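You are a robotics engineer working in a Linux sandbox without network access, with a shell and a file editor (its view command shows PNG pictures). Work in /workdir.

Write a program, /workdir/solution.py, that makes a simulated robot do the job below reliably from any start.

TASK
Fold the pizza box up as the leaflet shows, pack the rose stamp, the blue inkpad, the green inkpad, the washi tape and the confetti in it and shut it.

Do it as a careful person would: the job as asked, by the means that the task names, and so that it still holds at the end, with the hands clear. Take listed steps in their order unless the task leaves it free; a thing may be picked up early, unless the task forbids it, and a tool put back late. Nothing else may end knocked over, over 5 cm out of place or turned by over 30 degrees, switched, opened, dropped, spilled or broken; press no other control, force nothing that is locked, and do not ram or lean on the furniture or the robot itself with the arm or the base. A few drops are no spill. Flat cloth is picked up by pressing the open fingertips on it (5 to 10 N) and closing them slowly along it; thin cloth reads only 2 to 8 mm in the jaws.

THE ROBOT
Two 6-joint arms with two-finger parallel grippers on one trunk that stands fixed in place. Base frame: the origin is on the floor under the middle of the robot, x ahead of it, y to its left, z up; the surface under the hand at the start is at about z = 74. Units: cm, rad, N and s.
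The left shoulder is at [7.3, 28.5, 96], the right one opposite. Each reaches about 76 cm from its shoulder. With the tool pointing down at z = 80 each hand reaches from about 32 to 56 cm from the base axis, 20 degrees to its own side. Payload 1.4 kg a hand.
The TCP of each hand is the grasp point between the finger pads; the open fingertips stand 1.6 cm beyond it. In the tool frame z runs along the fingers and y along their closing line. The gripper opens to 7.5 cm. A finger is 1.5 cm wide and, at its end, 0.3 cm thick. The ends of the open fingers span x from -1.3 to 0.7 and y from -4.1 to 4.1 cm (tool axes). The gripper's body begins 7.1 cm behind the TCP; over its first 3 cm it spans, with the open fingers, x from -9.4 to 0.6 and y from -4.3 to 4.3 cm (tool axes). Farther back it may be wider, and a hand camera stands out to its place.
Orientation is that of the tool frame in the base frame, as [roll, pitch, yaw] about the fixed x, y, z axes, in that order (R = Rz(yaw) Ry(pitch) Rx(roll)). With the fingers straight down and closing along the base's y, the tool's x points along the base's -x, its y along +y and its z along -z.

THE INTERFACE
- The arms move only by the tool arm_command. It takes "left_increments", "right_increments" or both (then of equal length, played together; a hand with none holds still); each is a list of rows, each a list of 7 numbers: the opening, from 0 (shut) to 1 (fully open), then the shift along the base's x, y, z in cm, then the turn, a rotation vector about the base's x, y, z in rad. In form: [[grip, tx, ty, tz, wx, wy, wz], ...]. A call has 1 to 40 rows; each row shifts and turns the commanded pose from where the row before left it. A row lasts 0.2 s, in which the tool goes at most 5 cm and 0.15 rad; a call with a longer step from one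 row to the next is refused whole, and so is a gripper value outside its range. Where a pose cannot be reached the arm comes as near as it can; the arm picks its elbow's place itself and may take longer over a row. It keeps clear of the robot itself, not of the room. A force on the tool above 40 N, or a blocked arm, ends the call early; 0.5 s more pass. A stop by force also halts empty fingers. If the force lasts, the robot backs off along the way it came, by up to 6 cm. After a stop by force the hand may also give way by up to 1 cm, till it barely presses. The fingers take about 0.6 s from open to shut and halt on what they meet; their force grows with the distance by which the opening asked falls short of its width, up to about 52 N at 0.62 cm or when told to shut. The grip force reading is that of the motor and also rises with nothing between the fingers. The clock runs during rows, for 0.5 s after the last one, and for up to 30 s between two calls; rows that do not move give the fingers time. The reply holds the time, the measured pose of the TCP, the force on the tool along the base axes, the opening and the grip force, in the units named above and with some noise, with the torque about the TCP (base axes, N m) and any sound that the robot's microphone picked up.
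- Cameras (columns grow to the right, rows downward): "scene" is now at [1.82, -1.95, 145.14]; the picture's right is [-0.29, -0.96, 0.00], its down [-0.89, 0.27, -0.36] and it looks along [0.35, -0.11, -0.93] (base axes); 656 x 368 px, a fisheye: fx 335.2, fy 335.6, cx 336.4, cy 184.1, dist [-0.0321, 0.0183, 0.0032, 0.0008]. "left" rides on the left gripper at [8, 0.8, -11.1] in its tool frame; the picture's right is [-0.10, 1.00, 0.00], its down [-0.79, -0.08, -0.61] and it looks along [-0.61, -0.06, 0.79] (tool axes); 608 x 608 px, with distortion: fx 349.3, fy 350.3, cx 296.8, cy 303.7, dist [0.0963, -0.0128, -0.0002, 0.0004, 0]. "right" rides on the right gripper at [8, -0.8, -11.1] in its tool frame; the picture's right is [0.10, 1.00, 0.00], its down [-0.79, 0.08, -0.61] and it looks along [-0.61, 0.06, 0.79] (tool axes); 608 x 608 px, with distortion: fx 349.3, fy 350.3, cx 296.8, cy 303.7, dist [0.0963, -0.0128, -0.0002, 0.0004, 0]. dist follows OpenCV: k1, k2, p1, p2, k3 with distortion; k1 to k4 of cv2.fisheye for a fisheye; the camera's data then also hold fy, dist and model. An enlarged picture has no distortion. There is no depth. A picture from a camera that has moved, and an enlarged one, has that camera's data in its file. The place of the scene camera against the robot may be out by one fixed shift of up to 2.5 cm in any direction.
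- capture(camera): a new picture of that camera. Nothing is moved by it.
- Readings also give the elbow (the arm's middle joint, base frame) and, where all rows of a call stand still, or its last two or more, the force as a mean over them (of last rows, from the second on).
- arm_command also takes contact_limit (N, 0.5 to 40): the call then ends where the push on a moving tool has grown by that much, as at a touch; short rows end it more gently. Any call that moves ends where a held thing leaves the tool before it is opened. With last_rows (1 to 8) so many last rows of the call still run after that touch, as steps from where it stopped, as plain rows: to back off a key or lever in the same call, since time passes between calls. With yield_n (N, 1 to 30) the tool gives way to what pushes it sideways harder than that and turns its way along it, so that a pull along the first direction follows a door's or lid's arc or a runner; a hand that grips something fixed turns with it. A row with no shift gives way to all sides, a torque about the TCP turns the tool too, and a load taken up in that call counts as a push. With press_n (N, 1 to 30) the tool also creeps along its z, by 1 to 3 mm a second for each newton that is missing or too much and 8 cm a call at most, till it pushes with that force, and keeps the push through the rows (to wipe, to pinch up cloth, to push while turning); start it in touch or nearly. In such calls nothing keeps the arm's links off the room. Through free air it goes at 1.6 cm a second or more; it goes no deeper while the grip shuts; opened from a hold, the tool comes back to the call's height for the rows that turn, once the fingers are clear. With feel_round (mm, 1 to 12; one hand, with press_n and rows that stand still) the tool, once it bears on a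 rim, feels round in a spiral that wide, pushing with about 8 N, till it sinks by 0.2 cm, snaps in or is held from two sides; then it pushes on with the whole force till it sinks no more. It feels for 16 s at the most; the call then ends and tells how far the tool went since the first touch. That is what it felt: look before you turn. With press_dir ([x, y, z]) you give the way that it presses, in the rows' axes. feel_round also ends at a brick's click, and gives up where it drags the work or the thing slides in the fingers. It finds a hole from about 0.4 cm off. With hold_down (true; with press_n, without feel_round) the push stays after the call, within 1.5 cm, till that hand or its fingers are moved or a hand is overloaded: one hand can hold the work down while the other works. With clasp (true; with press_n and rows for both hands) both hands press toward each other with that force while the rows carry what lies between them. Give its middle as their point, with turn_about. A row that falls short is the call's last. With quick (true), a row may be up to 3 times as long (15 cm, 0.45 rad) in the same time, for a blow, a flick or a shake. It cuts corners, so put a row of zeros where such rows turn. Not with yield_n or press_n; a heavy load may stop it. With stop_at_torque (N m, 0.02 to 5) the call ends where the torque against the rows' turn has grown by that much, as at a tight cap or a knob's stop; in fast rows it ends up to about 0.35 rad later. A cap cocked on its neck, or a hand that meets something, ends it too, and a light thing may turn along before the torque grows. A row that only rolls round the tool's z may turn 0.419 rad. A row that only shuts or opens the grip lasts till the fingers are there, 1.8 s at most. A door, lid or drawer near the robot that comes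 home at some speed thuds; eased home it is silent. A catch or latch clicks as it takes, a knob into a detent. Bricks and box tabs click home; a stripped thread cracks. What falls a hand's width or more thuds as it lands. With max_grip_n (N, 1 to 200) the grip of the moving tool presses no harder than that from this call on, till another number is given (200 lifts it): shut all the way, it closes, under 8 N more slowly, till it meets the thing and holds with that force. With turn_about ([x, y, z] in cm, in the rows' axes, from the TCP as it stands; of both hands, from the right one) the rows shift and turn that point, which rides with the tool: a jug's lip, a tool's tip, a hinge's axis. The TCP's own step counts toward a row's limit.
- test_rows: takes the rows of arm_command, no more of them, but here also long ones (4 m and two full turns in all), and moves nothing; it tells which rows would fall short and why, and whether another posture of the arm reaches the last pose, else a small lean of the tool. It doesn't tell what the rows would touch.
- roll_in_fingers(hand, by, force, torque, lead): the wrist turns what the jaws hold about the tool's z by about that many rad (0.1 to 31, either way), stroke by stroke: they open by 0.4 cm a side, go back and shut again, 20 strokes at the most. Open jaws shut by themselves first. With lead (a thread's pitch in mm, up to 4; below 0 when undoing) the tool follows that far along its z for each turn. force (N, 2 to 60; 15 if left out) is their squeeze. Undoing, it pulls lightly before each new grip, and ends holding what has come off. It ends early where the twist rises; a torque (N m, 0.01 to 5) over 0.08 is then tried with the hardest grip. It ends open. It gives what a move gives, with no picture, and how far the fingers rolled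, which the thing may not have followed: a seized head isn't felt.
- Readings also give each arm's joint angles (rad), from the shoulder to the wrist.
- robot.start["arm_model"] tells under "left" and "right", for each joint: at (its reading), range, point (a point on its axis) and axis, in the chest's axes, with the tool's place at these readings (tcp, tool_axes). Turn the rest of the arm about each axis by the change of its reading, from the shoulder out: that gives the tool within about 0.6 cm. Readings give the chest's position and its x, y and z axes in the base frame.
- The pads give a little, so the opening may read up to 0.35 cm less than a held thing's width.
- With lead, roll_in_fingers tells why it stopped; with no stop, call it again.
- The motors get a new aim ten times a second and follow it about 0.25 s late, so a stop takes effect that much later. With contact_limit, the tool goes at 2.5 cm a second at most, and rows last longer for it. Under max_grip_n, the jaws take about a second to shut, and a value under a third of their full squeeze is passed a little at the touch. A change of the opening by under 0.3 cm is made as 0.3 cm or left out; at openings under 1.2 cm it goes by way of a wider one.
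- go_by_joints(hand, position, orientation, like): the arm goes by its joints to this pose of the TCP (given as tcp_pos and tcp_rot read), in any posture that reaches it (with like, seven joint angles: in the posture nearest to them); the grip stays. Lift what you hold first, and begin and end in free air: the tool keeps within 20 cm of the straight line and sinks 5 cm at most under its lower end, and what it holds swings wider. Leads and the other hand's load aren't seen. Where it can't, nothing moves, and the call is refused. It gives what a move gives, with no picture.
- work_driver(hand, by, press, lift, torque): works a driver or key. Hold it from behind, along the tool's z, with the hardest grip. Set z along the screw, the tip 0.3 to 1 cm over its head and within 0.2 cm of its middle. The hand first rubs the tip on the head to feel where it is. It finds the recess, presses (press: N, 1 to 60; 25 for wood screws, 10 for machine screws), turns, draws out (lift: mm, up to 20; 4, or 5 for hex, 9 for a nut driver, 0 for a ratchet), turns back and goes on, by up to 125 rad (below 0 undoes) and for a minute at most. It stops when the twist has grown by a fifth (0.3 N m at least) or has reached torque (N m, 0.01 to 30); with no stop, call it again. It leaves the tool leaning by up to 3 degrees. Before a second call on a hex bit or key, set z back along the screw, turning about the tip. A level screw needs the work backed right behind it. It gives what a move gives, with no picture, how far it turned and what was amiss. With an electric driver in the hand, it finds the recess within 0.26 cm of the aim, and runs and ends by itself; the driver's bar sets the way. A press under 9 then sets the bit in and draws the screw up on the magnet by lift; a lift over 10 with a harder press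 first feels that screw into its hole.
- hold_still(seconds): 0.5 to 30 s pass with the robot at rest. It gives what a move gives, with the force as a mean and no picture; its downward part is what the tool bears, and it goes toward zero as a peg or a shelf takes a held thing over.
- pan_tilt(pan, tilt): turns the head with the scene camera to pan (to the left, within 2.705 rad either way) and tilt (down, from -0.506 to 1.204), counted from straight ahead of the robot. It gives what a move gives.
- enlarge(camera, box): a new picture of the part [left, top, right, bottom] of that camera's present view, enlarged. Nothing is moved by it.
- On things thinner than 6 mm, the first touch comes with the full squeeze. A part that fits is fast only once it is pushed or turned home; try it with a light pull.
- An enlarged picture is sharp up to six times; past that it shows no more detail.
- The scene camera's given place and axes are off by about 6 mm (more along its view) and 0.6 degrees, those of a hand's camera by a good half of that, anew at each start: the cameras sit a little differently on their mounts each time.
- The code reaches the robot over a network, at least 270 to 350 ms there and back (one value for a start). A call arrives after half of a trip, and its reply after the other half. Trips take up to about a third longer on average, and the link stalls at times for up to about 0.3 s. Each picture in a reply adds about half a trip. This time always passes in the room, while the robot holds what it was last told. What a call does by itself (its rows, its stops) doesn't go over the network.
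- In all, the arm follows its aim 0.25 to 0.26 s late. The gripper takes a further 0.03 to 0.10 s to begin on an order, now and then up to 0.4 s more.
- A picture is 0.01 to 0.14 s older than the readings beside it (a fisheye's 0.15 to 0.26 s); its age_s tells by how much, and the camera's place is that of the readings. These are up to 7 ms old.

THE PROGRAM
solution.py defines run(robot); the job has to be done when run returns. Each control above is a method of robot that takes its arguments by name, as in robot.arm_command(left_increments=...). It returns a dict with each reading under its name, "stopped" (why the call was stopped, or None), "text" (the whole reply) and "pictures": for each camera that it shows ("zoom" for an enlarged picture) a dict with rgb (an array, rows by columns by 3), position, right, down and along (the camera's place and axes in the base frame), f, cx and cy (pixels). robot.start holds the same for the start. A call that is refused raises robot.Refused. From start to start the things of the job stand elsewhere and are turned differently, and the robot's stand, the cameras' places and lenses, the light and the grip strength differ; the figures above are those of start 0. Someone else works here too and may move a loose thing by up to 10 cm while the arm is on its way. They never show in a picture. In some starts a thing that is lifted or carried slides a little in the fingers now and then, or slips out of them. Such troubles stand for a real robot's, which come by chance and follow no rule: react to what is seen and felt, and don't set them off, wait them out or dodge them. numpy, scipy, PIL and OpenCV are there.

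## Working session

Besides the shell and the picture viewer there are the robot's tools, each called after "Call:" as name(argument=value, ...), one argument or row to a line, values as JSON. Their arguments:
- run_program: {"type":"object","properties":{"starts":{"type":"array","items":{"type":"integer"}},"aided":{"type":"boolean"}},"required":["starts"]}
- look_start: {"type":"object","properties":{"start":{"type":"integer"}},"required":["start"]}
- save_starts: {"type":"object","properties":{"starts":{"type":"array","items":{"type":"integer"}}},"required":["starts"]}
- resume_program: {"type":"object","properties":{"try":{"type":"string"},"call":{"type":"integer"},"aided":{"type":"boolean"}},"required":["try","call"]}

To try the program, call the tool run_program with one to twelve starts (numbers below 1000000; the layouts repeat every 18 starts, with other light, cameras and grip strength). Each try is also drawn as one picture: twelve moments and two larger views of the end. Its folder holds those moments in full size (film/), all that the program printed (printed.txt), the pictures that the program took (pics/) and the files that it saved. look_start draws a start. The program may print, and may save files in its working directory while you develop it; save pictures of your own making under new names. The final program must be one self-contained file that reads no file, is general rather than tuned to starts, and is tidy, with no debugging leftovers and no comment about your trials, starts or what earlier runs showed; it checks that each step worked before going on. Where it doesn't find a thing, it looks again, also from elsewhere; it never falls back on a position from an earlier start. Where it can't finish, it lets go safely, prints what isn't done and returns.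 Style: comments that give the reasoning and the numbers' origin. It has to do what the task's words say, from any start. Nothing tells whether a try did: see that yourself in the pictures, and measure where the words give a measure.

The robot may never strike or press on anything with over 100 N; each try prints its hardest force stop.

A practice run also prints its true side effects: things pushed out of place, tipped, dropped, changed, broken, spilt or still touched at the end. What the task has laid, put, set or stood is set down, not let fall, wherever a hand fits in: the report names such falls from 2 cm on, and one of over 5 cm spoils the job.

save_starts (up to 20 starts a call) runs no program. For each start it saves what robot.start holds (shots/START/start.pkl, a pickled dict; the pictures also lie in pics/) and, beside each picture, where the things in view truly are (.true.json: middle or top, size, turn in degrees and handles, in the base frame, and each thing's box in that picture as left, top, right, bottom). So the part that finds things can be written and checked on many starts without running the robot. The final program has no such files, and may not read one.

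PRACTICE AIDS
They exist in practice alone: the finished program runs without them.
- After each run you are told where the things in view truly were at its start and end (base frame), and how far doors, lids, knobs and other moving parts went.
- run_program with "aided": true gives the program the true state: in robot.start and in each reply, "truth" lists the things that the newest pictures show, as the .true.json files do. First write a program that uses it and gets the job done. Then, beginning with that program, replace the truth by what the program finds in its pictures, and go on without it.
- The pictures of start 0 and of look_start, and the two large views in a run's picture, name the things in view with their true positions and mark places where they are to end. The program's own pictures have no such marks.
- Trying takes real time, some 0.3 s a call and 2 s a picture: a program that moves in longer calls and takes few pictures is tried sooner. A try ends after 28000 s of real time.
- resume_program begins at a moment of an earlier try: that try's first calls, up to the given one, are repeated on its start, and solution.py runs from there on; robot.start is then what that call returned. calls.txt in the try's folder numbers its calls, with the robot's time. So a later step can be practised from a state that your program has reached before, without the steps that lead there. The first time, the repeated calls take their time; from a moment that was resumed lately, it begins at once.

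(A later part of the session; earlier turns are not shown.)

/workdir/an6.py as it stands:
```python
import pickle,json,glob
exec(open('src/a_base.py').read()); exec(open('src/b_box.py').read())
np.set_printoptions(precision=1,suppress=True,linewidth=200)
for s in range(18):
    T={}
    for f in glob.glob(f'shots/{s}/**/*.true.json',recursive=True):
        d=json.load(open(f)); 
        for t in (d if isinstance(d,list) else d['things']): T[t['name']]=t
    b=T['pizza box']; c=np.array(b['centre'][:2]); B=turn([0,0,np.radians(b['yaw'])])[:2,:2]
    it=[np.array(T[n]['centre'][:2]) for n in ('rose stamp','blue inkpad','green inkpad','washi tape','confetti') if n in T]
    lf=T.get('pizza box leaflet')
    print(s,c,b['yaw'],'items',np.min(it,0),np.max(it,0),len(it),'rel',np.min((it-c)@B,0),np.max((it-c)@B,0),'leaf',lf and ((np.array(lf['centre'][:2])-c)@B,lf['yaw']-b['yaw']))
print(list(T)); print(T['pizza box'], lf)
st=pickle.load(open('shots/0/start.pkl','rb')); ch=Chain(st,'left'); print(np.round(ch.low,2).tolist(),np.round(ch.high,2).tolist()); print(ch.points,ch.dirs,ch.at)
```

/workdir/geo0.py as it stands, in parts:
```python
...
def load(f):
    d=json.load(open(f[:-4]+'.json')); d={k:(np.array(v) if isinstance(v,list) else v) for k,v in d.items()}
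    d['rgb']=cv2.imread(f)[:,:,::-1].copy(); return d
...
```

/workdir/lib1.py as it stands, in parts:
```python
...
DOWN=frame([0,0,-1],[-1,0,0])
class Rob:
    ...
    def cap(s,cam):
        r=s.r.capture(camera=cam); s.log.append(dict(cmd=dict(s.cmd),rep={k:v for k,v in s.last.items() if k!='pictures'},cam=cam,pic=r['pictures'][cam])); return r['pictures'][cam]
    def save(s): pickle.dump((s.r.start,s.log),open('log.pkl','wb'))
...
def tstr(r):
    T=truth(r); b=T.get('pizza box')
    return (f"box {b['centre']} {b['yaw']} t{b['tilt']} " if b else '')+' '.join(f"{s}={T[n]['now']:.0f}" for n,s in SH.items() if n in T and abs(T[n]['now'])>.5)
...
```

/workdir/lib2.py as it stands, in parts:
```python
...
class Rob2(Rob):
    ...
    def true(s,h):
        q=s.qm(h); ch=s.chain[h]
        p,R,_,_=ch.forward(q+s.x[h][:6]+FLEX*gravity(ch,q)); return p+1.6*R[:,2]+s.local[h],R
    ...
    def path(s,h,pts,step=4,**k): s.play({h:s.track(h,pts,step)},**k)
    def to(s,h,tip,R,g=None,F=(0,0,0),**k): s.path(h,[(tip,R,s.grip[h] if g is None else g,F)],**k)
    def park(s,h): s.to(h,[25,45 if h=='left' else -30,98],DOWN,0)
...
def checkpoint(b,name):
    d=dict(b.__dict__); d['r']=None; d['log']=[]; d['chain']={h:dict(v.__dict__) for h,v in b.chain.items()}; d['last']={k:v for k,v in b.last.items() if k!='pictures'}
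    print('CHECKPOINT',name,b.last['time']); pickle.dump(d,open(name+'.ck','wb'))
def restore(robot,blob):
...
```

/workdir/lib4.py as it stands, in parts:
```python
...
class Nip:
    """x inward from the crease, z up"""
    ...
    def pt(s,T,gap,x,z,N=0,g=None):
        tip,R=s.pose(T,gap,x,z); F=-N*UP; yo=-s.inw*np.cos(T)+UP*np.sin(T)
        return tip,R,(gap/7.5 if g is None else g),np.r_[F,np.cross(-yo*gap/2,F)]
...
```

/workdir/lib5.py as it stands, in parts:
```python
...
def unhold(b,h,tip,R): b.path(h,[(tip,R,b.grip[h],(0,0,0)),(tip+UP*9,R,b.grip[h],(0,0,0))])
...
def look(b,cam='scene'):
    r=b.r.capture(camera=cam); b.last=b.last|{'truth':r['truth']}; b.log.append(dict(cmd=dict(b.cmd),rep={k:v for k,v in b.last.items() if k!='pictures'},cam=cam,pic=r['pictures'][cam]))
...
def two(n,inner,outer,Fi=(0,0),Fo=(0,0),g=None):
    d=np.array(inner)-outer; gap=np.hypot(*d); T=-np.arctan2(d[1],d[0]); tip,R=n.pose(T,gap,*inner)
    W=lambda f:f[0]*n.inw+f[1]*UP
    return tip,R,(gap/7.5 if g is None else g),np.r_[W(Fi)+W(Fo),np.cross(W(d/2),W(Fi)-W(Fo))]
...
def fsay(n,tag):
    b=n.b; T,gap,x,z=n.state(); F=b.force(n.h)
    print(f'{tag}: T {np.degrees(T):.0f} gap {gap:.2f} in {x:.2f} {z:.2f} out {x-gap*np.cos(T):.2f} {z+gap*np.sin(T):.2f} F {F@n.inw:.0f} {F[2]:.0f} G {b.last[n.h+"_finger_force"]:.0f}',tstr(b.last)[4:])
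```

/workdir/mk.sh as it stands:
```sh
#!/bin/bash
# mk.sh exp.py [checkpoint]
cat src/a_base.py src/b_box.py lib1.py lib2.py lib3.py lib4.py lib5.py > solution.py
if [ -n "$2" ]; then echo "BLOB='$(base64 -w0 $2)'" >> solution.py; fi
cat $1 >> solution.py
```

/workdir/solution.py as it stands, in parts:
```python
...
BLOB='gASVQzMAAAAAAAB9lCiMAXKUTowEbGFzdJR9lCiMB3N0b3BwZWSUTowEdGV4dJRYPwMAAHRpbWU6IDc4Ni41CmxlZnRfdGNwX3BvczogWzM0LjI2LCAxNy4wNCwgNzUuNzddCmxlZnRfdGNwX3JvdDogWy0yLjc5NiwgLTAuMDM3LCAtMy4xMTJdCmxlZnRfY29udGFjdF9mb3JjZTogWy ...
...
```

Call:
resume_program(
  try="033_start16",
  call=305,
  aided=true,
)

```text
start 16: the program ran to its end; ended at 817 s after 22 calls; force stops 0; side effects: none; picture: runs/034_start16/film.png
truly, at the start (base frame, cm): pizza box middle [42.8, 14.5, 74.1], turned 0.0 degrees; rose stamp middle [49.5, -10.6, 75.4], turned -85.0 degrees; blue inkpad middle [56.7, -10.4, 75.3], turned -94.0 degrees; green inkpad middle [56.7, -17.6, 75.3], turned -86.0 degrees; washi tape middle [49.5, -17.7, 75.3], turned -90.0 degrees; confetti middle [42.3, -14.0, 75.4], turned -90.0 degrees; pizza box left front ear middle [32.2, 4.8, 74.1], turned to -0.0 degrees (shut 90.0, open 0.0); pizza box left side middle [32.1, 14.5, 74.1], turned to -0.0 degrees (shut 90.0, open 0.0); pizza box front wall middle [42.8, 4.8, 74.1], turned to -0.0 degrees (shut 90.0, open 0.0); pizza box wall top middle [42.8, 2.0, 74.1], turned to -0.0 degrees (shut 90.0, open 0.0); pizza box inner wall middle [42.8, -0.8, 74.1], turned to -0.0 degrees (shut 90.0, open 0.0); pizza box left back ear middle [32.2, 24.1, 74.1], turned to 0.0 degrees (shut 90.0, open 0.0); pizza box back wall middle [42.8, 24.1, 74.1], turned to -0.0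 degrees (shut 90.0, open 0.0); pizza box right front ear middle [53.5, 4.8, 74.1], turned to -0.0 degrees (shut 90.0, open 0.0); pizza box right side middle [53.6, 14.5, 74.1], turned to -0.0 degrees (shut 90.0, open 0.0); pizza box left lid wing middle [33.2, 33.7, 74.1], turned to 0.0 degrees (shut 90.0, open 0.0)
truly, at the end (base frame, cm): pizza box middle [37.0, 15.3, 74.1], turned 0.0 degrees; rose stamp middle [49.5, -10.6, 75.4], turned -85.0 degrees; pizza box inside top [37.0, 15.4, 74.2], turned 0.0 degrees; blue inkpad middle [56.7, -10.4, 75.3], turned -94.0 degrees; green inkpad middle [56.7, -17.6, 75.3], turned -86.0 degrees; washi tape middle [49.5, -17.7, 75.3], turned -90.0 degrees; confetti middle [42.3, -14.0, 75.4], turned -90.0 degrees; pizza box left back ear middle [31.3, 22.1, 77.0], turned to 88.8 degrees (shut 90.0, open 0.0); pizza box left lid wing middle [27.2, 34.4, 74.2], turned to 1.0 degrees (shut 90.0, open 0.0); pizza box lid middle [36.9, 34.1, 74.1], turned to 0.0 degrees (shut 90.0, open 0.0); pizza box back wall middle [36.9, 24.9, 74.1], turned to -0.0 degrees (shut 90.0, open 0.0); pizza box right back ear middle [42.3, 22.1, 76.8], turned to 88.3 degrees (shut 90.0, open 0.0); pizza box lid flap middle [36.9, 42.9, 74.1], turned to 0.0 degrees (shut 90.0, open 0.0); pizza box left side middle [28.5, 15.2, 76.7], turned to 82.3 degrees (shut 90.0, open 0.0); pizza box right lid wing middle [46.6, 34.5, 74.1], turned to 0.6 degrees (shut 90.0, open 0.0); pizza box right side middle [45.2, 15.3, 76.7], turned to 88.3 degrees (shut 90.0, open 0.0)
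truly, parts that move: pizza box left front ear turns from 90 (shut) to 0 (open) degrees: -0 at the start, -0 to 168.7 on the way, 87.7 at the end; pizza box left side turns from 90 (shut) to 0 (open) degrees: -0 at the start, -0 to 91.1 on the way, 82.3 at the end; pizza box front wall turns from 90 (shut) to 0 (open) degrees: -0 at the start, -4.5 to 91.6 on the way, 58.4 at the end; pizza box wall top turns from 90 (shut) to 0 (open) degrees: -0 at the start, -0.2 to 99.9 on the way, 61.8 at the end; pizza box inner wall turns from 90 (shut) to 0 (open) degrees: -0 at the start, -0.1 to 59.5 on the way, 29.7 at the end; pizza box left back ear turns from 90 (shut) to 0 (open) degrees: 0 at the start, 0 to 168.9 on the way, 88.8 at the end; pizza box back wall turns from 90 (shut) to 0 (open) degrees: -0 at the start, -1 to 1.7 on the way, -0 at the end; pizza box right front ear turns from 90 (shut) to 0 (open) degrees: -0 at the start, -6.5 to 158.5 on the way, 87 at the end
front wall [(np.float64(80.57316204522212), 1)]
55: T -61 gap 4.98 in -4.94 6.97 out -7.35 2.61 F -0 -1 G 0 [36.9, 15.2, 74.1] 0.0 t0 LS=82 LFE=89 RFE=86 LBE=89 RBE=88 FW=56 WT=2 IW=2
85: T -62 gap 4.98 in 0.18 9.14 out -2.16 4.74 F -1 -3 G 0 [36.9, 15.2, 74.1] 0.0 t0 LS=82 LFE=90 RFE=90 LBE=89 RBE=88 FW=90 WT=4 IW=4
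w55: T -50 gap 5.43 in 1.97 7.96 out -1.49 3.78 F -3 -0 G 0 [36.9, 15.2, 74.1] 0.0 t0 LS=82 LFE=97 RFE=104 LBE=89 RBE=88 FW=91 WT=27 IW=13
w75: T -36 gap 5.13 in 2.69 7.05 out -1.44 4.01 F -4 3 G 0 [36.9, 15.2, 74.1] 0.0 t0 LS=82 LFE=100 RFE=108 LBE=89 RBE=88 FW=92 WT=46 IW=13
w100: T -21 gap 4.83 in 2.94 6.15 out -1.57 4.42 F -5 5 G 0 [36.9, 15.2, 74.1] 0.0 t0 LS=83 LFE=102 RFE=108 LBE=89 RBE=88 FW=92 WT=59 IW=17
w125: T -13 gap 4.08 in 2.93 5.39 out -1.05 4.48 F -1 6 G 1 [36.9, 15.2, 74.1] 0.0 t0 LS=86 LFE=102 RFE=99 LBE=89 RBE=88 FW=91 WT=67 IW=24
w150: T -6 gap 2.49 in 1.81 4.19 out -0.67 3.94 F -3 5 G 0 [36.9, 15.2, 74.1] 0.0 t0 LS=90 LFE=93 RFE=93 LBE=89 RBE=88 FW=91 WT=100 IW=23
NOTE ['stopped in row 2 (right hand): the held thing left the tool; the commanded pose is now the measured one']
w170: T -6 gap 1.44 in 1.06 4.27 out -0.38 4.12 F -1 -0 G 10 [36.9, 15.2, 74.1] 0.0 t0 LS=90 LFE=91 RFE=91 LBE=89 RBE=88 FW=90 WT=100 IW=48
shut: T -2 gap 1.11 in 1.44 4.07 out 0.33 4.03 F 0 5 G 34 [37.2, 15.9, 74.1] 1.0 t0 LS=90 LFE=90 RFE=90 LBE=89 RBE=88 FW=90 WT=100 IW=60
free: T -17 gap 4.02 in 1.21 7.51 out -2.64 6.35 F 5 -1 G 0 [37.0, 15.2, 74.1] 0.0 t0 LS=82 LFE=88 RFE=87 LBE=89 RBE=88 FW=59 WT=62 IW=31
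box [37.0, 15.3, 74.1] 0.0 t0 LS=82 RS=88 LBE=89 RBE=88 LW=1 RW=1
CHECKPOINT front 816.6
```

```bash
cd /workdir; ls runs/034_start16/pics | tail -20; cat runs/034_start16/calls.txt | tail -25 | cut -c1-150; cat mont.py
```

```text
367_right.json
367_right.png
369_right.json
369_right.png
371_right.json
371_right.png
373_right.json
373_right.png
375_right.json
375_right.png
377_right.json
377_right.png
379_right.json
379_right.png
386_scene.json
386_scene.png
303 779.4 s arm_command
304 783.8 s arm_command
305 786.5 s arm_command
306 789.0 s arm_command
307 790.8 s arm_command
308 791.1 s capture
309 793.0 s arm_command
310 793.4 s capture
311 795.0 s arm_command
312 795.3 s capture
313 797.2 s arm_command
314 797.5 s capture
315 799.2 s arm_command
316 799.6 s capture
317 801.0 s arm_command
318 801.4 s capture
319 803.4 s arm_command
320 803.8 s capture
321 805.9 s arm_command
322 807.6 s arm_command
323 809.1 s arm_command
324 811.0 s arm_command
325 813.2 s arm_command
326 816.6 s arm_command
327 817.0 s capture
import sys,cv2,numpy as np,glob,os
def mont(files,out,cols=3,h=None):
    ims=[cv2.imread(f) for f in files]
    H=h or max(i.shape[0] for i in ims)
    ims=[cv2.resize(i,None,fx=H/max(i.shape[:2]),fy=H/max(i.shape[:2]),interpolation=cv2.INTER_AREA) for i in ims]
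    H=max(i.shape[0] for i in ims);W=max(i.shape[1] for i in ims)
    cols=min(cols,len(ims)); rows=(len(ims)+cols-1)//cols
    M=np.zeros((rows*H,cols*W,3),np.uint8)
    for k,(i,f) in enumerate(zip(ims,files)):
        y,x=k//cols*H,k%cols*W
        M[y:y+i.shape[0],x:x+i.shape[1]]=i
        cv2.putText(M,os.path.basename(f)[:-4],(x+4,y+16),0,.5,(0,255,255),1)
    cv2.imwrite(out,M)
if __name__=='__main__':
    mont(sys.argv[3:],'w/m.png',int(sys.argv[1]),int(sys.argv[2]))
```

View /workdir/runs/034_start16/film.png

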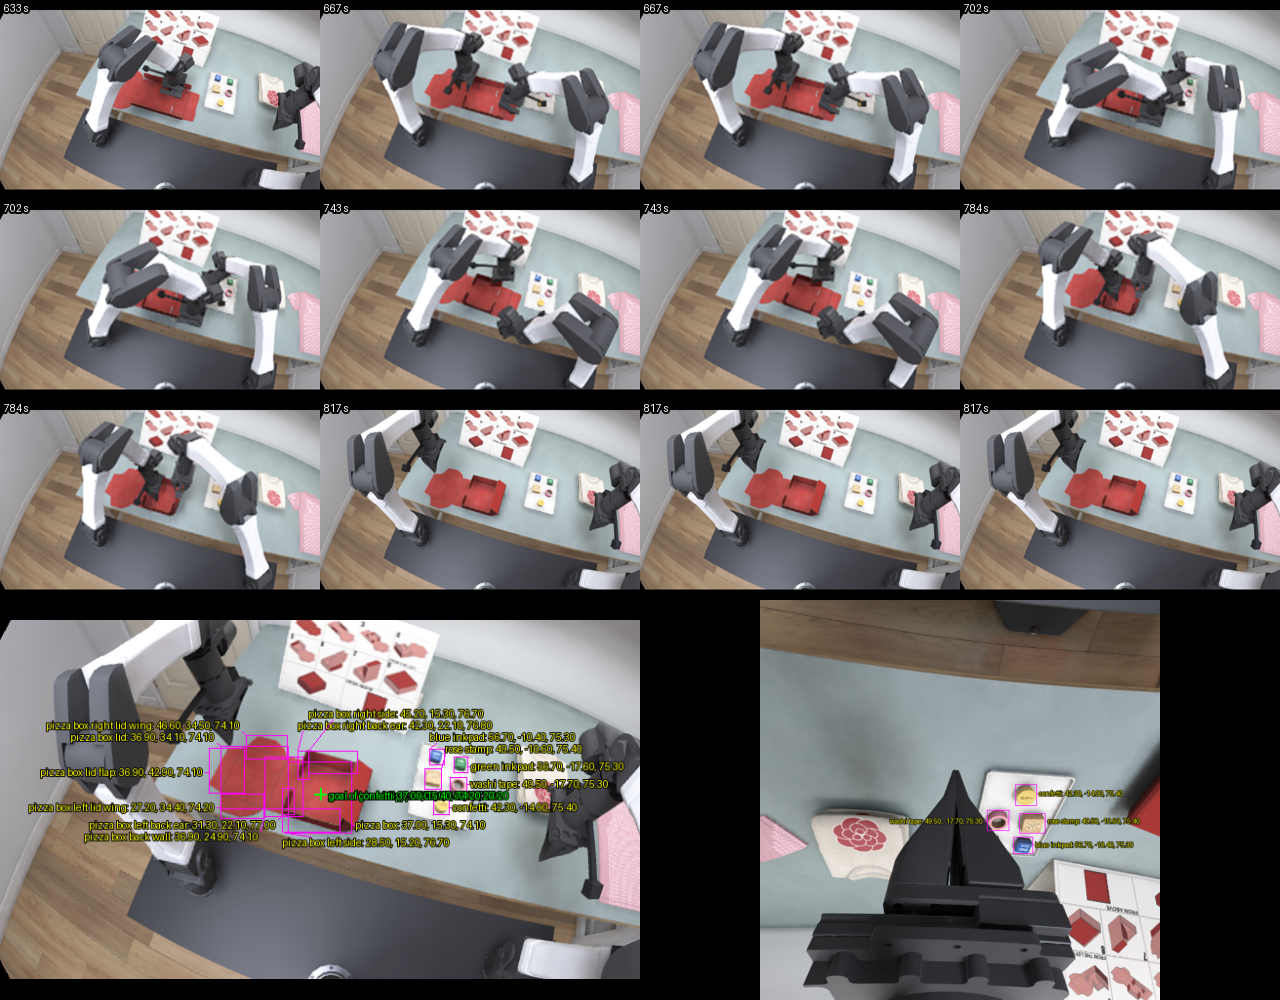

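```bash
cd /workdir; python3 mont.py 4 400 runs/034_start16/pics/3{67,69,71,73,75,77,79}_right.png
```

```text
(no output)
```

View /workdir/w/m.png

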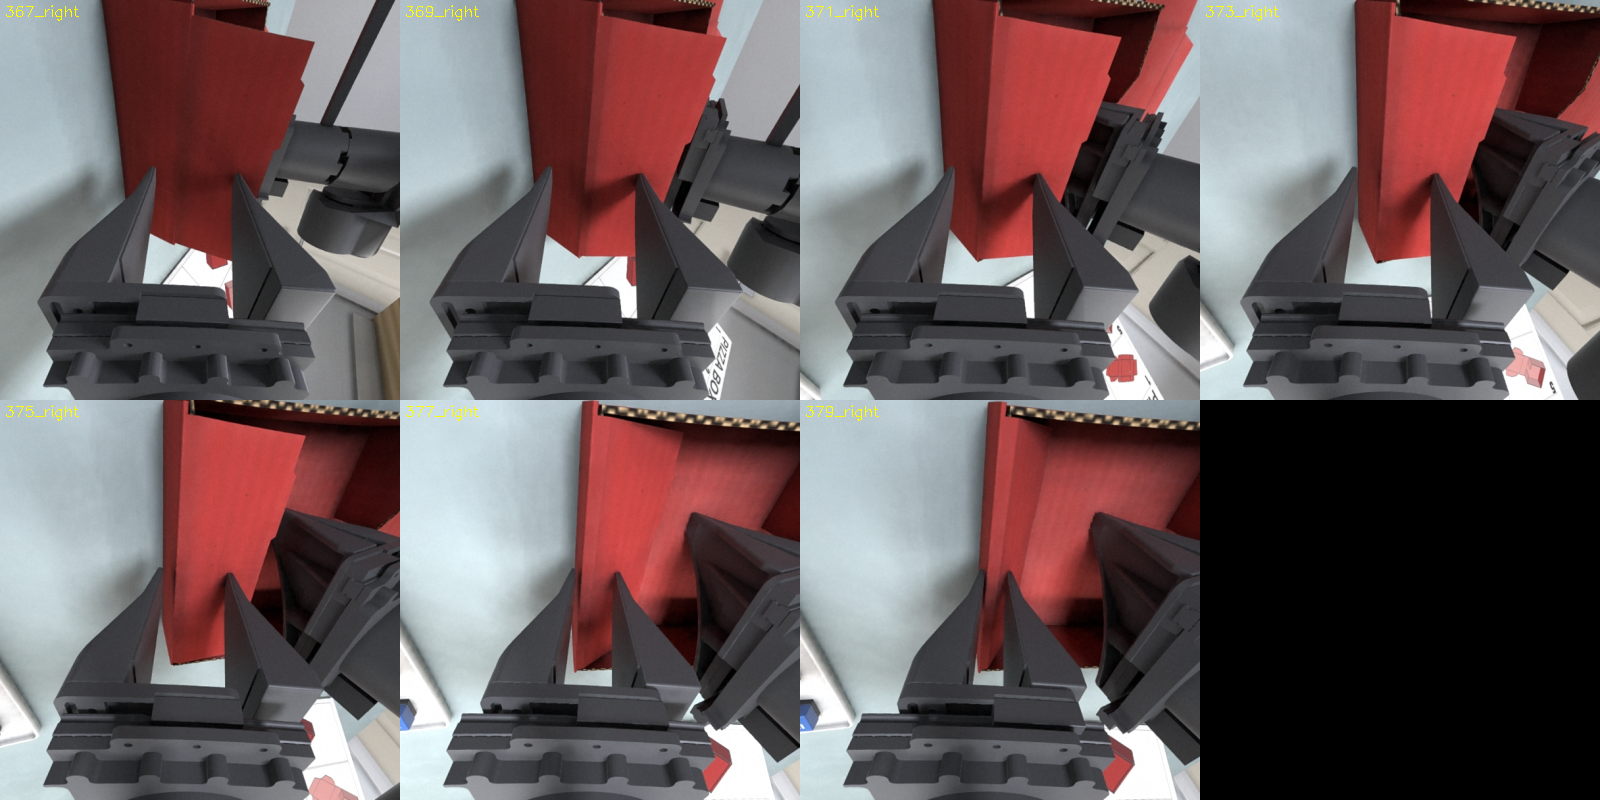

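```bash
cd /workdir; cat > e17.py <<'E'
def run(robot):
    b=restore(robot,BLOB); look(b,'right'); n=Nip(b,'right','front wall',side=1); r=np.radians
    say=lambda t:fsay(n,t)
    say('start')
    t,R=b.true('left'); unhold(b,'left',t,R); b.to('left',[30,35,92],DOWN); say('left away')
    b.path('right',[two(n,(2.2,3),np.array([-.3,3])),two(n,(2.4,1.8),np.array([-.3,1.8]))],step=1,hold=2); say('down'); b.cap('right')
    for G in (8,15,25,50):
        b.path('right',[two(n,(.66,1.8),np.array([-.08,1.8]),g=0)],hold=5,kw=dict(max_grip_n=G)); say(f'shut {G}'); b.cap('right')
    b.path('right',[n.pt(0,4,2.3,2.2)],hold=2); b.path('right',[n.pt(-.3,4,1.3,8)]); say('free')
    b.park('right'); look(b); print(tstr(b.last))
    checkpoint(b,'front'); b.save()
E
./mk.sh e17.py runs/033_start16/off.ck
```

```text
(no output)
```

Call:
resume_program(
  try="034_start16",
  call=318,
  aided=true,
)

```text
start 16: the program ran to its end; ended at 827 s after 17 calls; force stops 0; side effects: none; picture: runs/035_start16/film.png
truly, at the start (base frame, cm): pizza box middle [42.8, 14.5, 74.1], turned 0.0 degrees; rose stamp middle [49.5, -10.6, 75.4], turned -85.0 degrees; blue inkpad middle [56.7, -10.4, 75.3], turned -94.0 degrees; green inkpad middle [56.7, -17.6, 75.3], turned -86.0 degrees; washi tape middle [49.5, -17.7, 75.3], turned -90.0 degrees; confetti middle [42.3, -14.0, 75.4], turned -90.0 degrees; pizza box left front ear middle [32.2, 4.8, 74.1], turned to -0.0 degrees (shut 90.0, open 0.0); pizza box left side middle [32.1, 14.5, 74.1], turned to -0.0 degrees (shut 90.0, open 0.0); pizza box front wall middle [42.8, 4.8, 74.1], turned to -0.0 degrees (shut 90.0, open 0.0); pizza box wall top middle [42.8, 2.0, 74.1], turned to -0.0 degrees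 (shut 90.0, open 0.0); pizza box inner wall middle [42.8, -0.8, 74.1], turned to -0.0 degrees (shut 90.0, open 0.0); pizza box left back ear middle [32.2, 24.1, 74.1], turned to 0.0 degrees (shut 90.0, open 0.0); pizza box back wall middle [42.8, 24.1, 74.1], turned to -0.0 degrees (shut 90.0, open 0.0); pizza box right front ear middle [53.5, 4.8, 74.1], turned to -0.0 degrees (shut 90.0, open 0.0); pizza box right side middle [53.6, 14.5, 74.1], turned to -0.0 degrees (shut 90.0, open 0.0); pizza box left lid wing middle [33.2, 33.7, 74.1], turned to 0.0 degrees (shut 90.0, open 0.0)
truly, at the end (base frame, cm): pizza box middle [36.7, 14.7, 74.1], turned 0.0 degrees; rose stamp middle [49.5, -10.6, 75.4], turned -85.0 degrees; pizza box inside top [36.7, 14.8, 74.3], turned 0.0 degrees; blue inkpad middle [56.7, -10.4, 75.3], turned -94.0 degrees; green inkpad middle [56.7, -17.6, 75.3], turned -86.0 degrees; washi tape middle [49.5, -17.7, 75.3], turned -90.0 degrees; confetti middle [42.3, -14.0, 75.4], turned -90.0 degrees; pizza box left lid wing middle [27.0, 33.8, 74.2], turned to 1.0 degrees (shut 90.0, open 0.0); pizza box lid middle [36.7, 33.5, 74.1], turned to 0.0 degrees (shut 90.0, open 0.0); pizza box lid flap middle [36.7, 42.3, 74.1], turned to 0.0 degrees (shut 90.0, open 0.0); pizza box left back ear middle [31.3, 21.5, 76.7], turned to 88.6 degrees (shut 90.0, open 0.0); pizza box back wall middle [36.7, 24.3, 74.1], turned to -0.0 degrees (shut 90.0, open 0.0); pizza box right lid wing middle [46.3, 33.8, 74.1], turned to 0.6 degrees (shut 90.0, open 0.0); pizza box right back ear middle [42.0, 21.5, 76.7], turned to 88.0 degrees (shut 90.0, open 0.0); pizza box left side middle [28.5, 14.6, 76.7], turned to 88.7 degrees (shut 90.0, open 0.0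); pizza box right side middle [44.8, 14.7, 76.7], turned to 89.7 degrees (shut 90.0, open 0.0)
truly, parts that move: pizza box left front ear turns from 90 (shut) to 0 (open) degrees: -0 at the start, -0 to 102.4 on the way, 89.6 at the end; pizza box left side turns from 90 (shut) to 0 (open) degrees: -0 at the start, -0 to 90.5 on the way, 88.7 at the end; pizza box front wall turns from 90 (shut) to 0 (open) degrees: -0 at the start, -0 to 91.6 on the way, 89.5 at the end; pizza box wall top turns from 90 (shut) to 0 (open) degrees: -0 at the start, -0 to 99.9 on the way, 79.7 at the end; pizza box inner wall turns from 90 (shut) to 0 (open) degrees: -0 at the start, -0 to 104.1 on the way, 99.5 at the end; pizza box left back ear turns from 90 (shut) to 0 (open) degrees: 0 at the start, 0 to 89.1 on the way, 88.6 at the end; pizza box back wall turns from 90 (shut) to 0 (open) degrees: -0 at the start, -0 to 0.1 on the way, -0 at the end; pizza box right front ear turns from 90 (shut) to 0 (open) degrees: -0 at the start, -0 to 108.4 on the way, 89.6 at the end
front wall [(np.float64(58.1385330645651), 1)]
start: T -6 gap 2.49 in 1.83 4.21 out -0.65 3.96 F -2 5 G 0 [36.9, 15.2, 74.1] 0.0 t0 LS=90 RS=90 LFE=92 RFE=92 LBE=89 RBE=88 FW=91 WT=100 IW=23
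left away: T -6 gap 2.49 in 1.83 4.22 out -0.65 3.97 F -2 5 G 1 [36.9, 15.2, 74.1] 0.0 t0 LS=90 RS=90 LFE=91 RFE=90 LBE=89 RBE=88 FW=90 WT=100 IW=23 LW=1
down: T 2 gap 2.67 in 1.40 0.79 out -1.27 0.90 F -6 3 G 1 [36.8, 14.6, 74.1] 0.0 t0 LS=90 RS=90 LFE=90 RFE=90 LBE=89 RBE=88 FW=90 WT=99 IW=58 LW=1
shut 8: T 2 gap 2.34 in 0.97 0.78 out -1.37 0.85 F -1 3 G 7 [36.7, 14.5, 74.1] 0.0 t0 LS=90 RS=90 LFE=90 RFE=90 LBE=89 RBE=88 FW=89 WT=97 IW=64 LW=1
shut 15: T 2 gap 1.68 in 0.35 0.75 out -1.32 0.82 F -8 4 G 8 [36.7, 14.6, 74.1] 0.0 t0 LS=89 RS=90 LFE=90 RFE=90 LBE=89 RBE=88 FW=89 WT=79 IW=91 LW=1
shut 25: T 3 gap 0.72 in -0.24 0.73 out -0.96 0.76 F -2 2 G 34 [36.7, 14.7, 74.1] 0.0 t0 LS=89 RS=90 LFE=90 RFE=90 LBE=89 RBE=88 FW=90 WT=76 IW=104 LW=1
shut 50: T 3 gap 0.72 in -0.23 0.72 out -0.95 0.75 F 0 2 G 34 [36.7, 14.7, 74.1] 0.0 t0 LS=89 RS=90 LFE=90 RFE=90 LBE=89 RBE=88 FW=90 WT=76 IW=104 LW=1
free: T -13 gap 4.02 in -0.11 5.54 out -4.03 4.64 F 4 -1 G 0 [36.7, 14.7, 74.1] 0.0 t0 LS=89 RS=90 LFE=90 RFE=90 LBE=89 RBE=88 FW=90 WT=80 IW=100 LW=1
box [36.7, 14.7, 74.1] 0.0 t0 LS=89 RS=90 LBE=89 RBE=88 LW=1 RW=1
CHECKPOINT front 826.7
```

```bash
cd /workdir; python3 - <<'E'
import pickle
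s,log=pickle.load(open('runs/035_start16/log.pkl','rb'))
for l in log:
    if 'pic' in l: continue
    r=l['rep']; print(r['time'],[k for k in r if not k.startswith(('left_','right_'))], [x for x in r['text'].split('\n') if not x.startswith(('left_','right_','chest','head','time'))])
E
python3 mont.py 3 500 $(ls runs/035_start16/pics/*.png | tail -6)
```

```text
803.8 ['stopped', 'text', 'time', "left joints allow a turn about the tool's z of", 'chest position', 'chest axes', 'head pan, tilt', 'stops so far', 'truth'] ["left joints allow a turn about the tool's z of: [0.524, -1.92]", 'stops so far: 3']
805.9 ['stopped', 'text', 'time', "left joints allow a turn about the tool's z of", 'chest position', 'chest axes', 'head pan, tilt', 'stops so far', 'truth'] ["left joints allow a turn about the tool's z of: [1.92, -2.269]", 'stops so far: 3']
808.7 ['stopped', 'text', 'time', "right joints allow a turn about the tool's z of", 'chest position', 'chest axes', 'head pan, tilt', 'stops so far', 'truth'] ["right joints allow a turn about the tool's z of: [1.222, 0.0]", 'stops so far: 3']
811.3 ['stopped', 'text', 'time', "right joints allow a turn about the tool's z of", 'chest position', 'chest axes', 'head pan, tilt', 'stops so far', 'truth'] ["right joints allow a turn about the tool's z of: [1.222, -0.349]", 'stops so far: 3']
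814.2 ['stopped', 'text', 'time', "right joints allow a turn about the tool's z of", 'chest position', 'chest axes', 'head pan, tilt', 'stops so far', 'truth'] ["right joints allow a turn about the tool's z of: [1.222, -0.349]", 'stops so far: 3']
817.0 ['stopped', 'text', 'time', "right joints allow a turn about the tool's z of", 'chest position', 'chest axes', 'head pan, tilt', 'stops so far', 'truth'] ["right joints allow a turn about the tool's z of: [1.222, -0.349]", 'stops so far: 3']
819.6 ['stopped', 'text', 'time', "right joints allow a turn about the tool's z of", 'chest position', 'chest axes', 'head pan, tilt', 'stops so far', 'truth'] ["right joints allow a turn about the tool's z of: [1.222, -0.349]", 'stops so far: 3']
821.7 ['stopped', 'text', 'time', "right joints allow a turn about the tool's z of", 'chest position', 'chest axes', 'head pan, tilt', 'stops so far', 'truth'] ["right joints allow a turn about the tool's z of: [1.222, -0.349]", 'stops so far: 3']
823.2 ['stopped', 'text', 'time', "right joints allow a turn about the tool's z of", 'chest position', 'chest axes', 'head pan, tilt', 'stops so far', 'truth'] ["right joints allow a turn about the tool's z of: [1.222, -2.793]", 'stops so far: 3']
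826.7 ['stopped', 'text', 'time', "right joints allow a turn about the tool's z of", 'chest position', 'chest axes', 'head pan, tilt', 'stops so far', 'truth'] ["right joints allow a turn about the tool's z of: [2.269, -2.094]", 'stops so far: 3']
```

View /workdir/w/m.png

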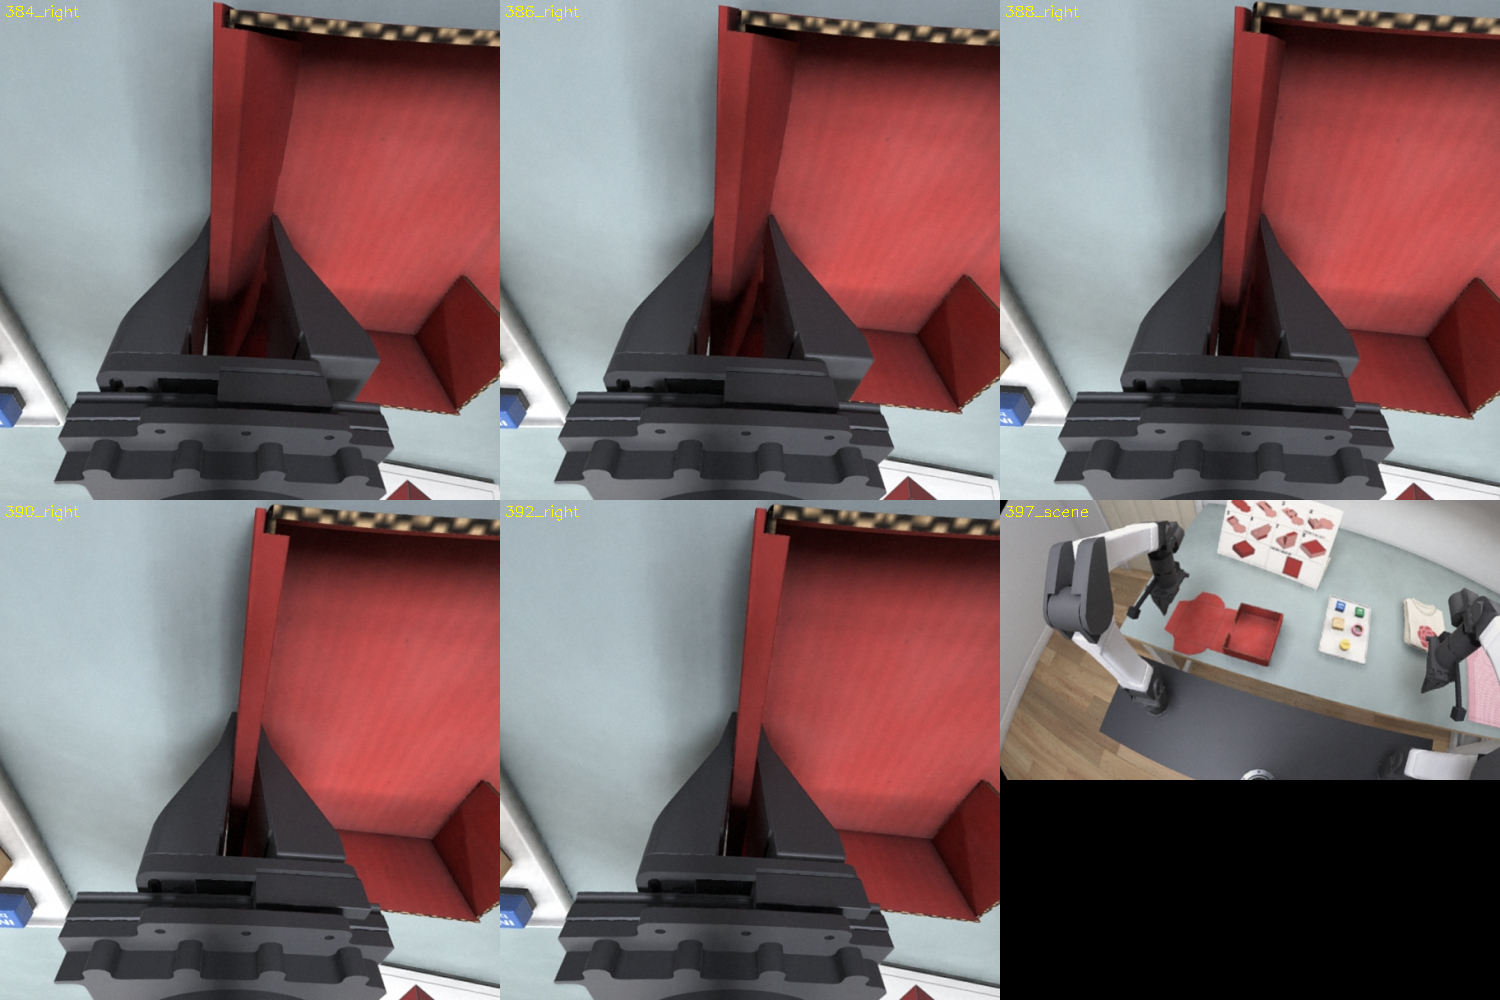

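```bash
cd /workdir; cat e15.py e16.py; grep -l "\.lift(" e*.py; cat e9.py e10.py | head -60; cat lib3.py
```

```text
def run(robot):
    b=restore(robot,BLOB); resync(b,'left'); resync(b,'right'); look(b)
    flatten(Nip(b,'left','left side')); flatten(Nip(b,'left','right side'),forces=(3,6))
    checkpoint(b,'sides')
    b.local['right'][2]=-.3
    hp=hold(b,'right',0,-15,[0,-1],[0,-1],N=15,g=1)
    ear(b,-1,1,150,depth=1.5); ear(b,1,1,165,depth=1.5); unhold(b,'right',*hp)
    checkpoint(b,'backears')
    hp=hold(b,'right',6,-16.8,[.3,-1],[-1,-.3],N=8,leans=(30,35,40)); ear(b,-1,-1,165,depth=1.5); unhold(b,'right',*hp)
    c,B=box(b); b.to('left',c+[6,4,13],b.true('left')[1])
    hp=hold(b,'right',-6,-16.8,[-.8,-.6],[.6,-.8],N=8,leans=(30,35,40)); ear(b,1,-1,165,depth=1.5); unhold(b,'right',*hp); b.park('right'); look(b)
    checkpoint(b,'ears'); b.save()
def run(robot):
    b=restore(robot,BLOB); look(b); c,B=box(b); b.local['right'][2]=0
    b.to('left',c+[-5,12,13],b.true('left')[1])
    hp=hold(b,'right',0,-15,[0,-1],[0,-1],N=15,g=1)
    ear(b,-1,1,168,depth=1.4); ear(b,1,1,168,depth=1.4); unhold(b,'right',*hp)
    checkpoint(b,'backears')
    hp=hold(b,'right',6,-16.8,[.3,-1],[-1,-.3],N=10,leans=(30,35,40)); ear(b,-1,-1,168,depth=1.4); unhold(b,'right',*hp)
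    c,B=box(b); b.to('left',c+[6,4,13],b.true('left')[1])
    hp=hold(b,'right',-6,-16.8,[-.8,-.6],[.6,-.8],N=10,leans=(30,35,40)); ear(b,1,-1,168,depth=1.4); unhold(b,'right',*hp); b.park('right'); look(b)
    checkpoint(b,'ears')
    hp=hold(b,'left',-2.5,.8,[0,1],[-1,0],N=20,leans=(20,25,30)); front_lift(b)
    checkpoint(b,'off'); b.save()
e10.py
e7.py
e8.py
def run(robot):
    b=restore(robot,BLOB); resync(b,'left'); b.cap('left')
    n=Nip(b,'left','left side',side=1)
    n.pinch(ang(b,n.name),-5)
    for T,dw in [(25,0),(25,0),(25,5),(25,15),(25,30),(25,30)]:
        n.tilt(T)
        if dw: b.last=robot.hold_still(seconds=dw)
        print('dwell',dw); n.release(False); n.tilt(0) if 0 else None
        b.path('left',[n.P(90,0,7,n.hh,3.5)],hold=1); n.say('FREE'); n.update()
        b.path('left',[n.P(90,0,7,n.hh,3.5),n.P(90,0,.16,n.hh,g=0)],hold=4); n.T=0
    n.release()
    b.last=robot.hold_still(seconds=30); print(tstr(b.last))
    checkpoint(b,'sides')
    b.save()
def run(robot):
    b=restore(robot,BLOB); look(b)
    c,B=box(b); t,R=b.true('right'); unhold(b,'right',t,R)
    hp=hold(b,'right',6,-16.8,[.3,-1],[-1,-.3],N=8,leans=(30,35,40)); ear(b,-1,-1,140); unhold(b,'right',*hp)
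    c,B=box(b); b.to('left',c+[6,4,13],b.true('left')[1])
    hp=hold(b,'right',-6,-16.8,[-.8,-.6],[.6,-.8],N=8,leans=(30,35,40)); ear(b,1,-1,140); unhold(b,'right',*hp); b.park('right'); look(b)
    checkpoint(b,'ears')
    n=Nip(b,'left','inner wall',Tmax=.7)
    for k in range(4):
        print('lift',k); n.lift(a=1.0,touch=k==0,Tm=27)
        if ang(b,n.name)>17: break
    checkpoint(b,'lifted')
    n.pinch(ang(b,n.name),-15); n.tilt(0); n.tilt(40)
    n.o=n.o+n.inw*1.0+UP*3.2; n.tilt(40); n.o=n.o-n.inw*.7-UP*1.4; n.tilt(-15); n.release()
    look(b); print(tstr(b.last))
    checkpoint(b,'prefold')
    b.save()
def flat_edges():
    polys=[OUTLINES[n][:,:2] for n in PANELS]
    P=[];N=[]
    for poly in polys:
        for a,b in zip(poly,np.roll(poly,-1,0)):
            L=np.linalg.norm(b-a)
            if L<.8: continue
            d=(b-a)/L; n=np.array([d[1],-d[0]])
            for s in np.arange(.3,L-.29,.3):
                p=a+d*s
                if all(cv2.pointPolygonTest(q.astype(np.float32),tuple(map(float,p+n*k)),False)<0 for q in polys for k in(.15,.5)): P.append(p);N.append(n)
    return np.c_[P,np.full(len(P),CARD)],np.c_[N,np.zeros(len(P))]
EP,EN=flat_edges()
def redness(rgb):
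    f=cv2.GaussianBlur(rgb.astype(np.float32),(0,0),.8)
    return (f[...,0]-(f[...,1]+f[...,2])/2)/(f.sum(2)+30), f.sum(2)/3
def pnp(view,c,B,radii=(45,30,15,8,4,3)):
    red,val=redness(view.rgb); P=c+EP@B.T; N=EN@B.T
    H,Wd=red.shape
    for rad in radii:
        loc=(P-view.p)@view.R; q=view.project(P); 
        T=np.cross(UP,N); t=view.project(P+.05*T)-q; t/=np.linalg.norm(t,axis=1)[:,None]+1e-9
        n=np.c_[t[:,1],-t[:,0]]; n*=np.sign(((view.project(P+.05*N)-q)*n).sum(1))[:,None]
        ok=(loc[:,2]>3)&(q[:,0]>5)&(q[:,0]<Wd-5)&(q[:,1]>5)&(q[:,1]<H-5)
        s=np.arange(-rad-6,rad+6.1,.5); X=q[ok,None]+n[ok,None]*s[None,:,None]
        r=map_coordinates(red,[X[...,1],X[...,0]],order=1,mode='nearest'); v=map_coordinates(val,[X[...,1],X[...,0]],order=1,mode='nearest')
        rv_=r*v
        cross=(r[:,:-1]>.12)&(r[:,1:]<=.12)
        i=np.arange(12,len(s)-13); good=cross[:,i]&(r[:,i-8]>.17)&(r[:,i+12]<.06)&(v[:,i+12]>70)
        cost=np.where(good,np.abs(s[i]),1e9); j=cost.argmin(1); has=cost.min(1)<1e8; j=i[j]
        k=np.arange(len(j)); 
        # half height of the red excess
        half=rv_[k,j-8]/2; off=np.zeros(len(j))
        for m in k[has]:
            seg=rv_[m,j[m]-8:j[m]+8]; w=np.argmax(seg<half[m]); off[m]=s[j[m]-8+w-1]+.5*(seg[w-1]-half[m])/max(seg[w-1]-seg[w],1e-6) if w>0 else s[j[m]]
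        Pk=P[ok][has]; nk=n[ok][has]; tk=(q[ok]+n[ok]*off[:,None])[has]
        if len(Pk)<15: return None
        p0,R0=view.p.copy(),view.R.copy()
        f=lambda x:np.r_[((view.pixels((Pk-p0-x[:3])@(turn(x[3:]/20)@R0))-tk)*nk).sum(1),x*.3]
        sol=least_squares(f,np.zeros(6),loss='cauchy',f_scale=max(.7,rad/5))
        view.p=p0+sol.x[:3]; view.R=turn(sol.x[3:]/20)@R0
    e=f(sol.x)[:-6]; J=sol.jac
    return len(Pk),np.median(np.abs(e)),np.sqrt(np.diag(np.linalg.inv(J.T@J))),Pk,e
def draw(view,c,B,ang={},col=(0,255,0)):
    im=view.rgb[:,:,::-1].copy(); F=panel_frames(ang)
    for n,o in OUTLINES.items():
        R,t=F[n]; o=np.concatenate([np.linspace(a,b,12) for a,b in zip(o,np.roll(o,-1,0))]); Pw=c+(o@R.T+t)@B.T
        q=view.project(Pw); z=(Pw-view.p)@view.R[:,2]
        for a,b,za in zip(q[:-1],q[1:],z):
            if za>2: cv2.line(im,tuple((a*16).astype(int).tolist()),tuple((b*16).astype(int).tolist()),col,1,cv2.LINE_AA,4)
    return im
def boxpose(T):
    c=np.array([*T['pizza box']['centre'][:2],74.0]); y=np.radians(T['pizza box']['yaw'])
    return c,turn([0,0,y])
```

```bash
cd /workdir; tail -3 runs/035_start16/calls.txt; python3 an6.py | head -30; ls pics w | head -50
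```

```text
333 823.2 s arm_command
334 826.7 s arm_command
335 827.1 s capture
0 [31.7  3.2] -16.0 items [ 32.3 -27.7] [ 46.7 -20.4] 5 rel [  8.1 -27.6] [ 22.9 -18.6] leaf None
1 [47.9 20.4] -9.0 items [ 36.1 -22.5] [ 50.8 -14.7] 5 rel [ -5.5 -43.6] [  9.2 -36. ] leaf None
2 [45.4 16. ] 22.0 items [ 42.7 -17.7] [ 57.1 -10.4] 5 rel [-13.7 -35.5] [  1.  -26.3] leaf None
3 [44.4 13.5] 3.0 items [ 33.7 -28. ] [ 46.4 -15.3] 5 rel [-12.5 -41.5] [ -0.2 -28.5] leaf None
4 [36.7 21.1] 8.0 items [ 32.3 -12.7] [46.7 -5.4] 5 rel [ -8.5 -34.8] [  6.2 -26.8] leaf None
5 [37.  19.5] 3.0 items [ 38.7 -15.9] [53.2 -8.3] 5 rel [  0.  -35.8] [ 14.4 -28.6] leaf None
6 [38.  16.1] 6.0 items [ 31.5 -28.8] [ 39.9 -14. ] 5 rel [-10.3 -44.2] [ -1.4 -29.4] leaf None
7 [46.5 17.4] 5.0 items [ 46.5 -21.1] [60.4 -9.8] 5 rel [ -2.4 -39.2] [ 11.  -27.1] leaf None
8 [46.4 29.1] 5.0 items [ 39.4 -16.5] [46.9 -1.9] 5 rel [-10.9 -45.4] [ -2.8 -30.7] leaf None
9 [39.2 20.8] -5.0 items [ 40.3 -17.5] [47.7 -2.9] 5 rel [  3.5 -37.8] [ 10.9 -23.3] leaf None
10 [42.7 29.2] 10.0 items [32.5 -5.4] [47.2  2.2] 5 rel [-16.  -33.6] [ -1.1 -24.9] leaf None
11 [33.   9.3] -5.0 items [ 26.8 -28.1] [ 41.6 -20.3] 5 rel [ -3.  -37.2] [ 11.6 -29.9] leaf None
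12 [31.8 14.5] -19.0 items [ 37.1 -25.2] [ 44.3 -10.8] 5 rel [ 15.7 -35.7] [ 24.7 -20.9] leaf None
13 [52.3 23. ] -2.0 items [ 43.4 -19.4] [52.5 -4.6] 5 rel [ -7.9 -42.4] [  1.4 -27.7] leaf None
14 [32.3 19.2] -8.0 items [ 30.7 -16.3] [45.4 -7.1] 5 rel [  2.1 -33.7] [ 17.  -25.2] leaf None
15 [33.7 20.4] -15.0 items [ 29.9 -19.4] [39.3 -4.6] 5 rel [  3.5 -37.2] [ 14.8 -23.4] leaf None
16 [42.8 14.5] 0.0 items [ 42.3 -17.7] [ 56.7 -10.4] 5 rel [ -0.5 -32.2] [ 13.9 -24.9] leaf None
17 [33.4 18.1] -10.0 items [ 30.9 -20. ] [40.  -5.2] 5 rel [  2.8 -37.9] [ 11. -23.] leaf None
['pizza box', 'rose stamp', 'pizza box inside', 'blue inkpad', 'green inkpad', 'washi tape', 'confetti', 'gift goods tray', 'pizza box front wall', 'pizza box left front ear', 'pizza box wall top', 'pizza box inner wall', 'pizza box left side', 'pizza box right front ear', 'pizza box right side', 'pizza box left back ear']
{'name': 'pizza box', 'centre': [33.4, 18.1, 74.1], 'size': [16.2, 14.1, 0.2], 'yaw': -10.0, 'tilt': 0, 'foot_top_z': [74.0, 74.2], 'box': [323, 94, 501, 265]} None
[-2.58, -1.54, 0.03, -1.54, 0.03, -2.06] [3.02, 2.06, 3.05, 1.54, 3.11, 2.06]
[[  6.   30.   91.9]
 [  7.3  28.5  96. ]
 [ 14.8  20.2 119.9]
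 [ 31.6   1.4 119.4]
 [ 34.3  -1.6 112. ]
 [ 31.7   1.4 108.4]] [[ 0.   0.  -1. ]
 [ 0.7  0.7  0. ]
 [ 0.7  0.7  0. ]
 [ 0.7  0.7  0. ]
pics:

w:
blank.png
cal.pkl
m.png
m0.png
m1.png
```

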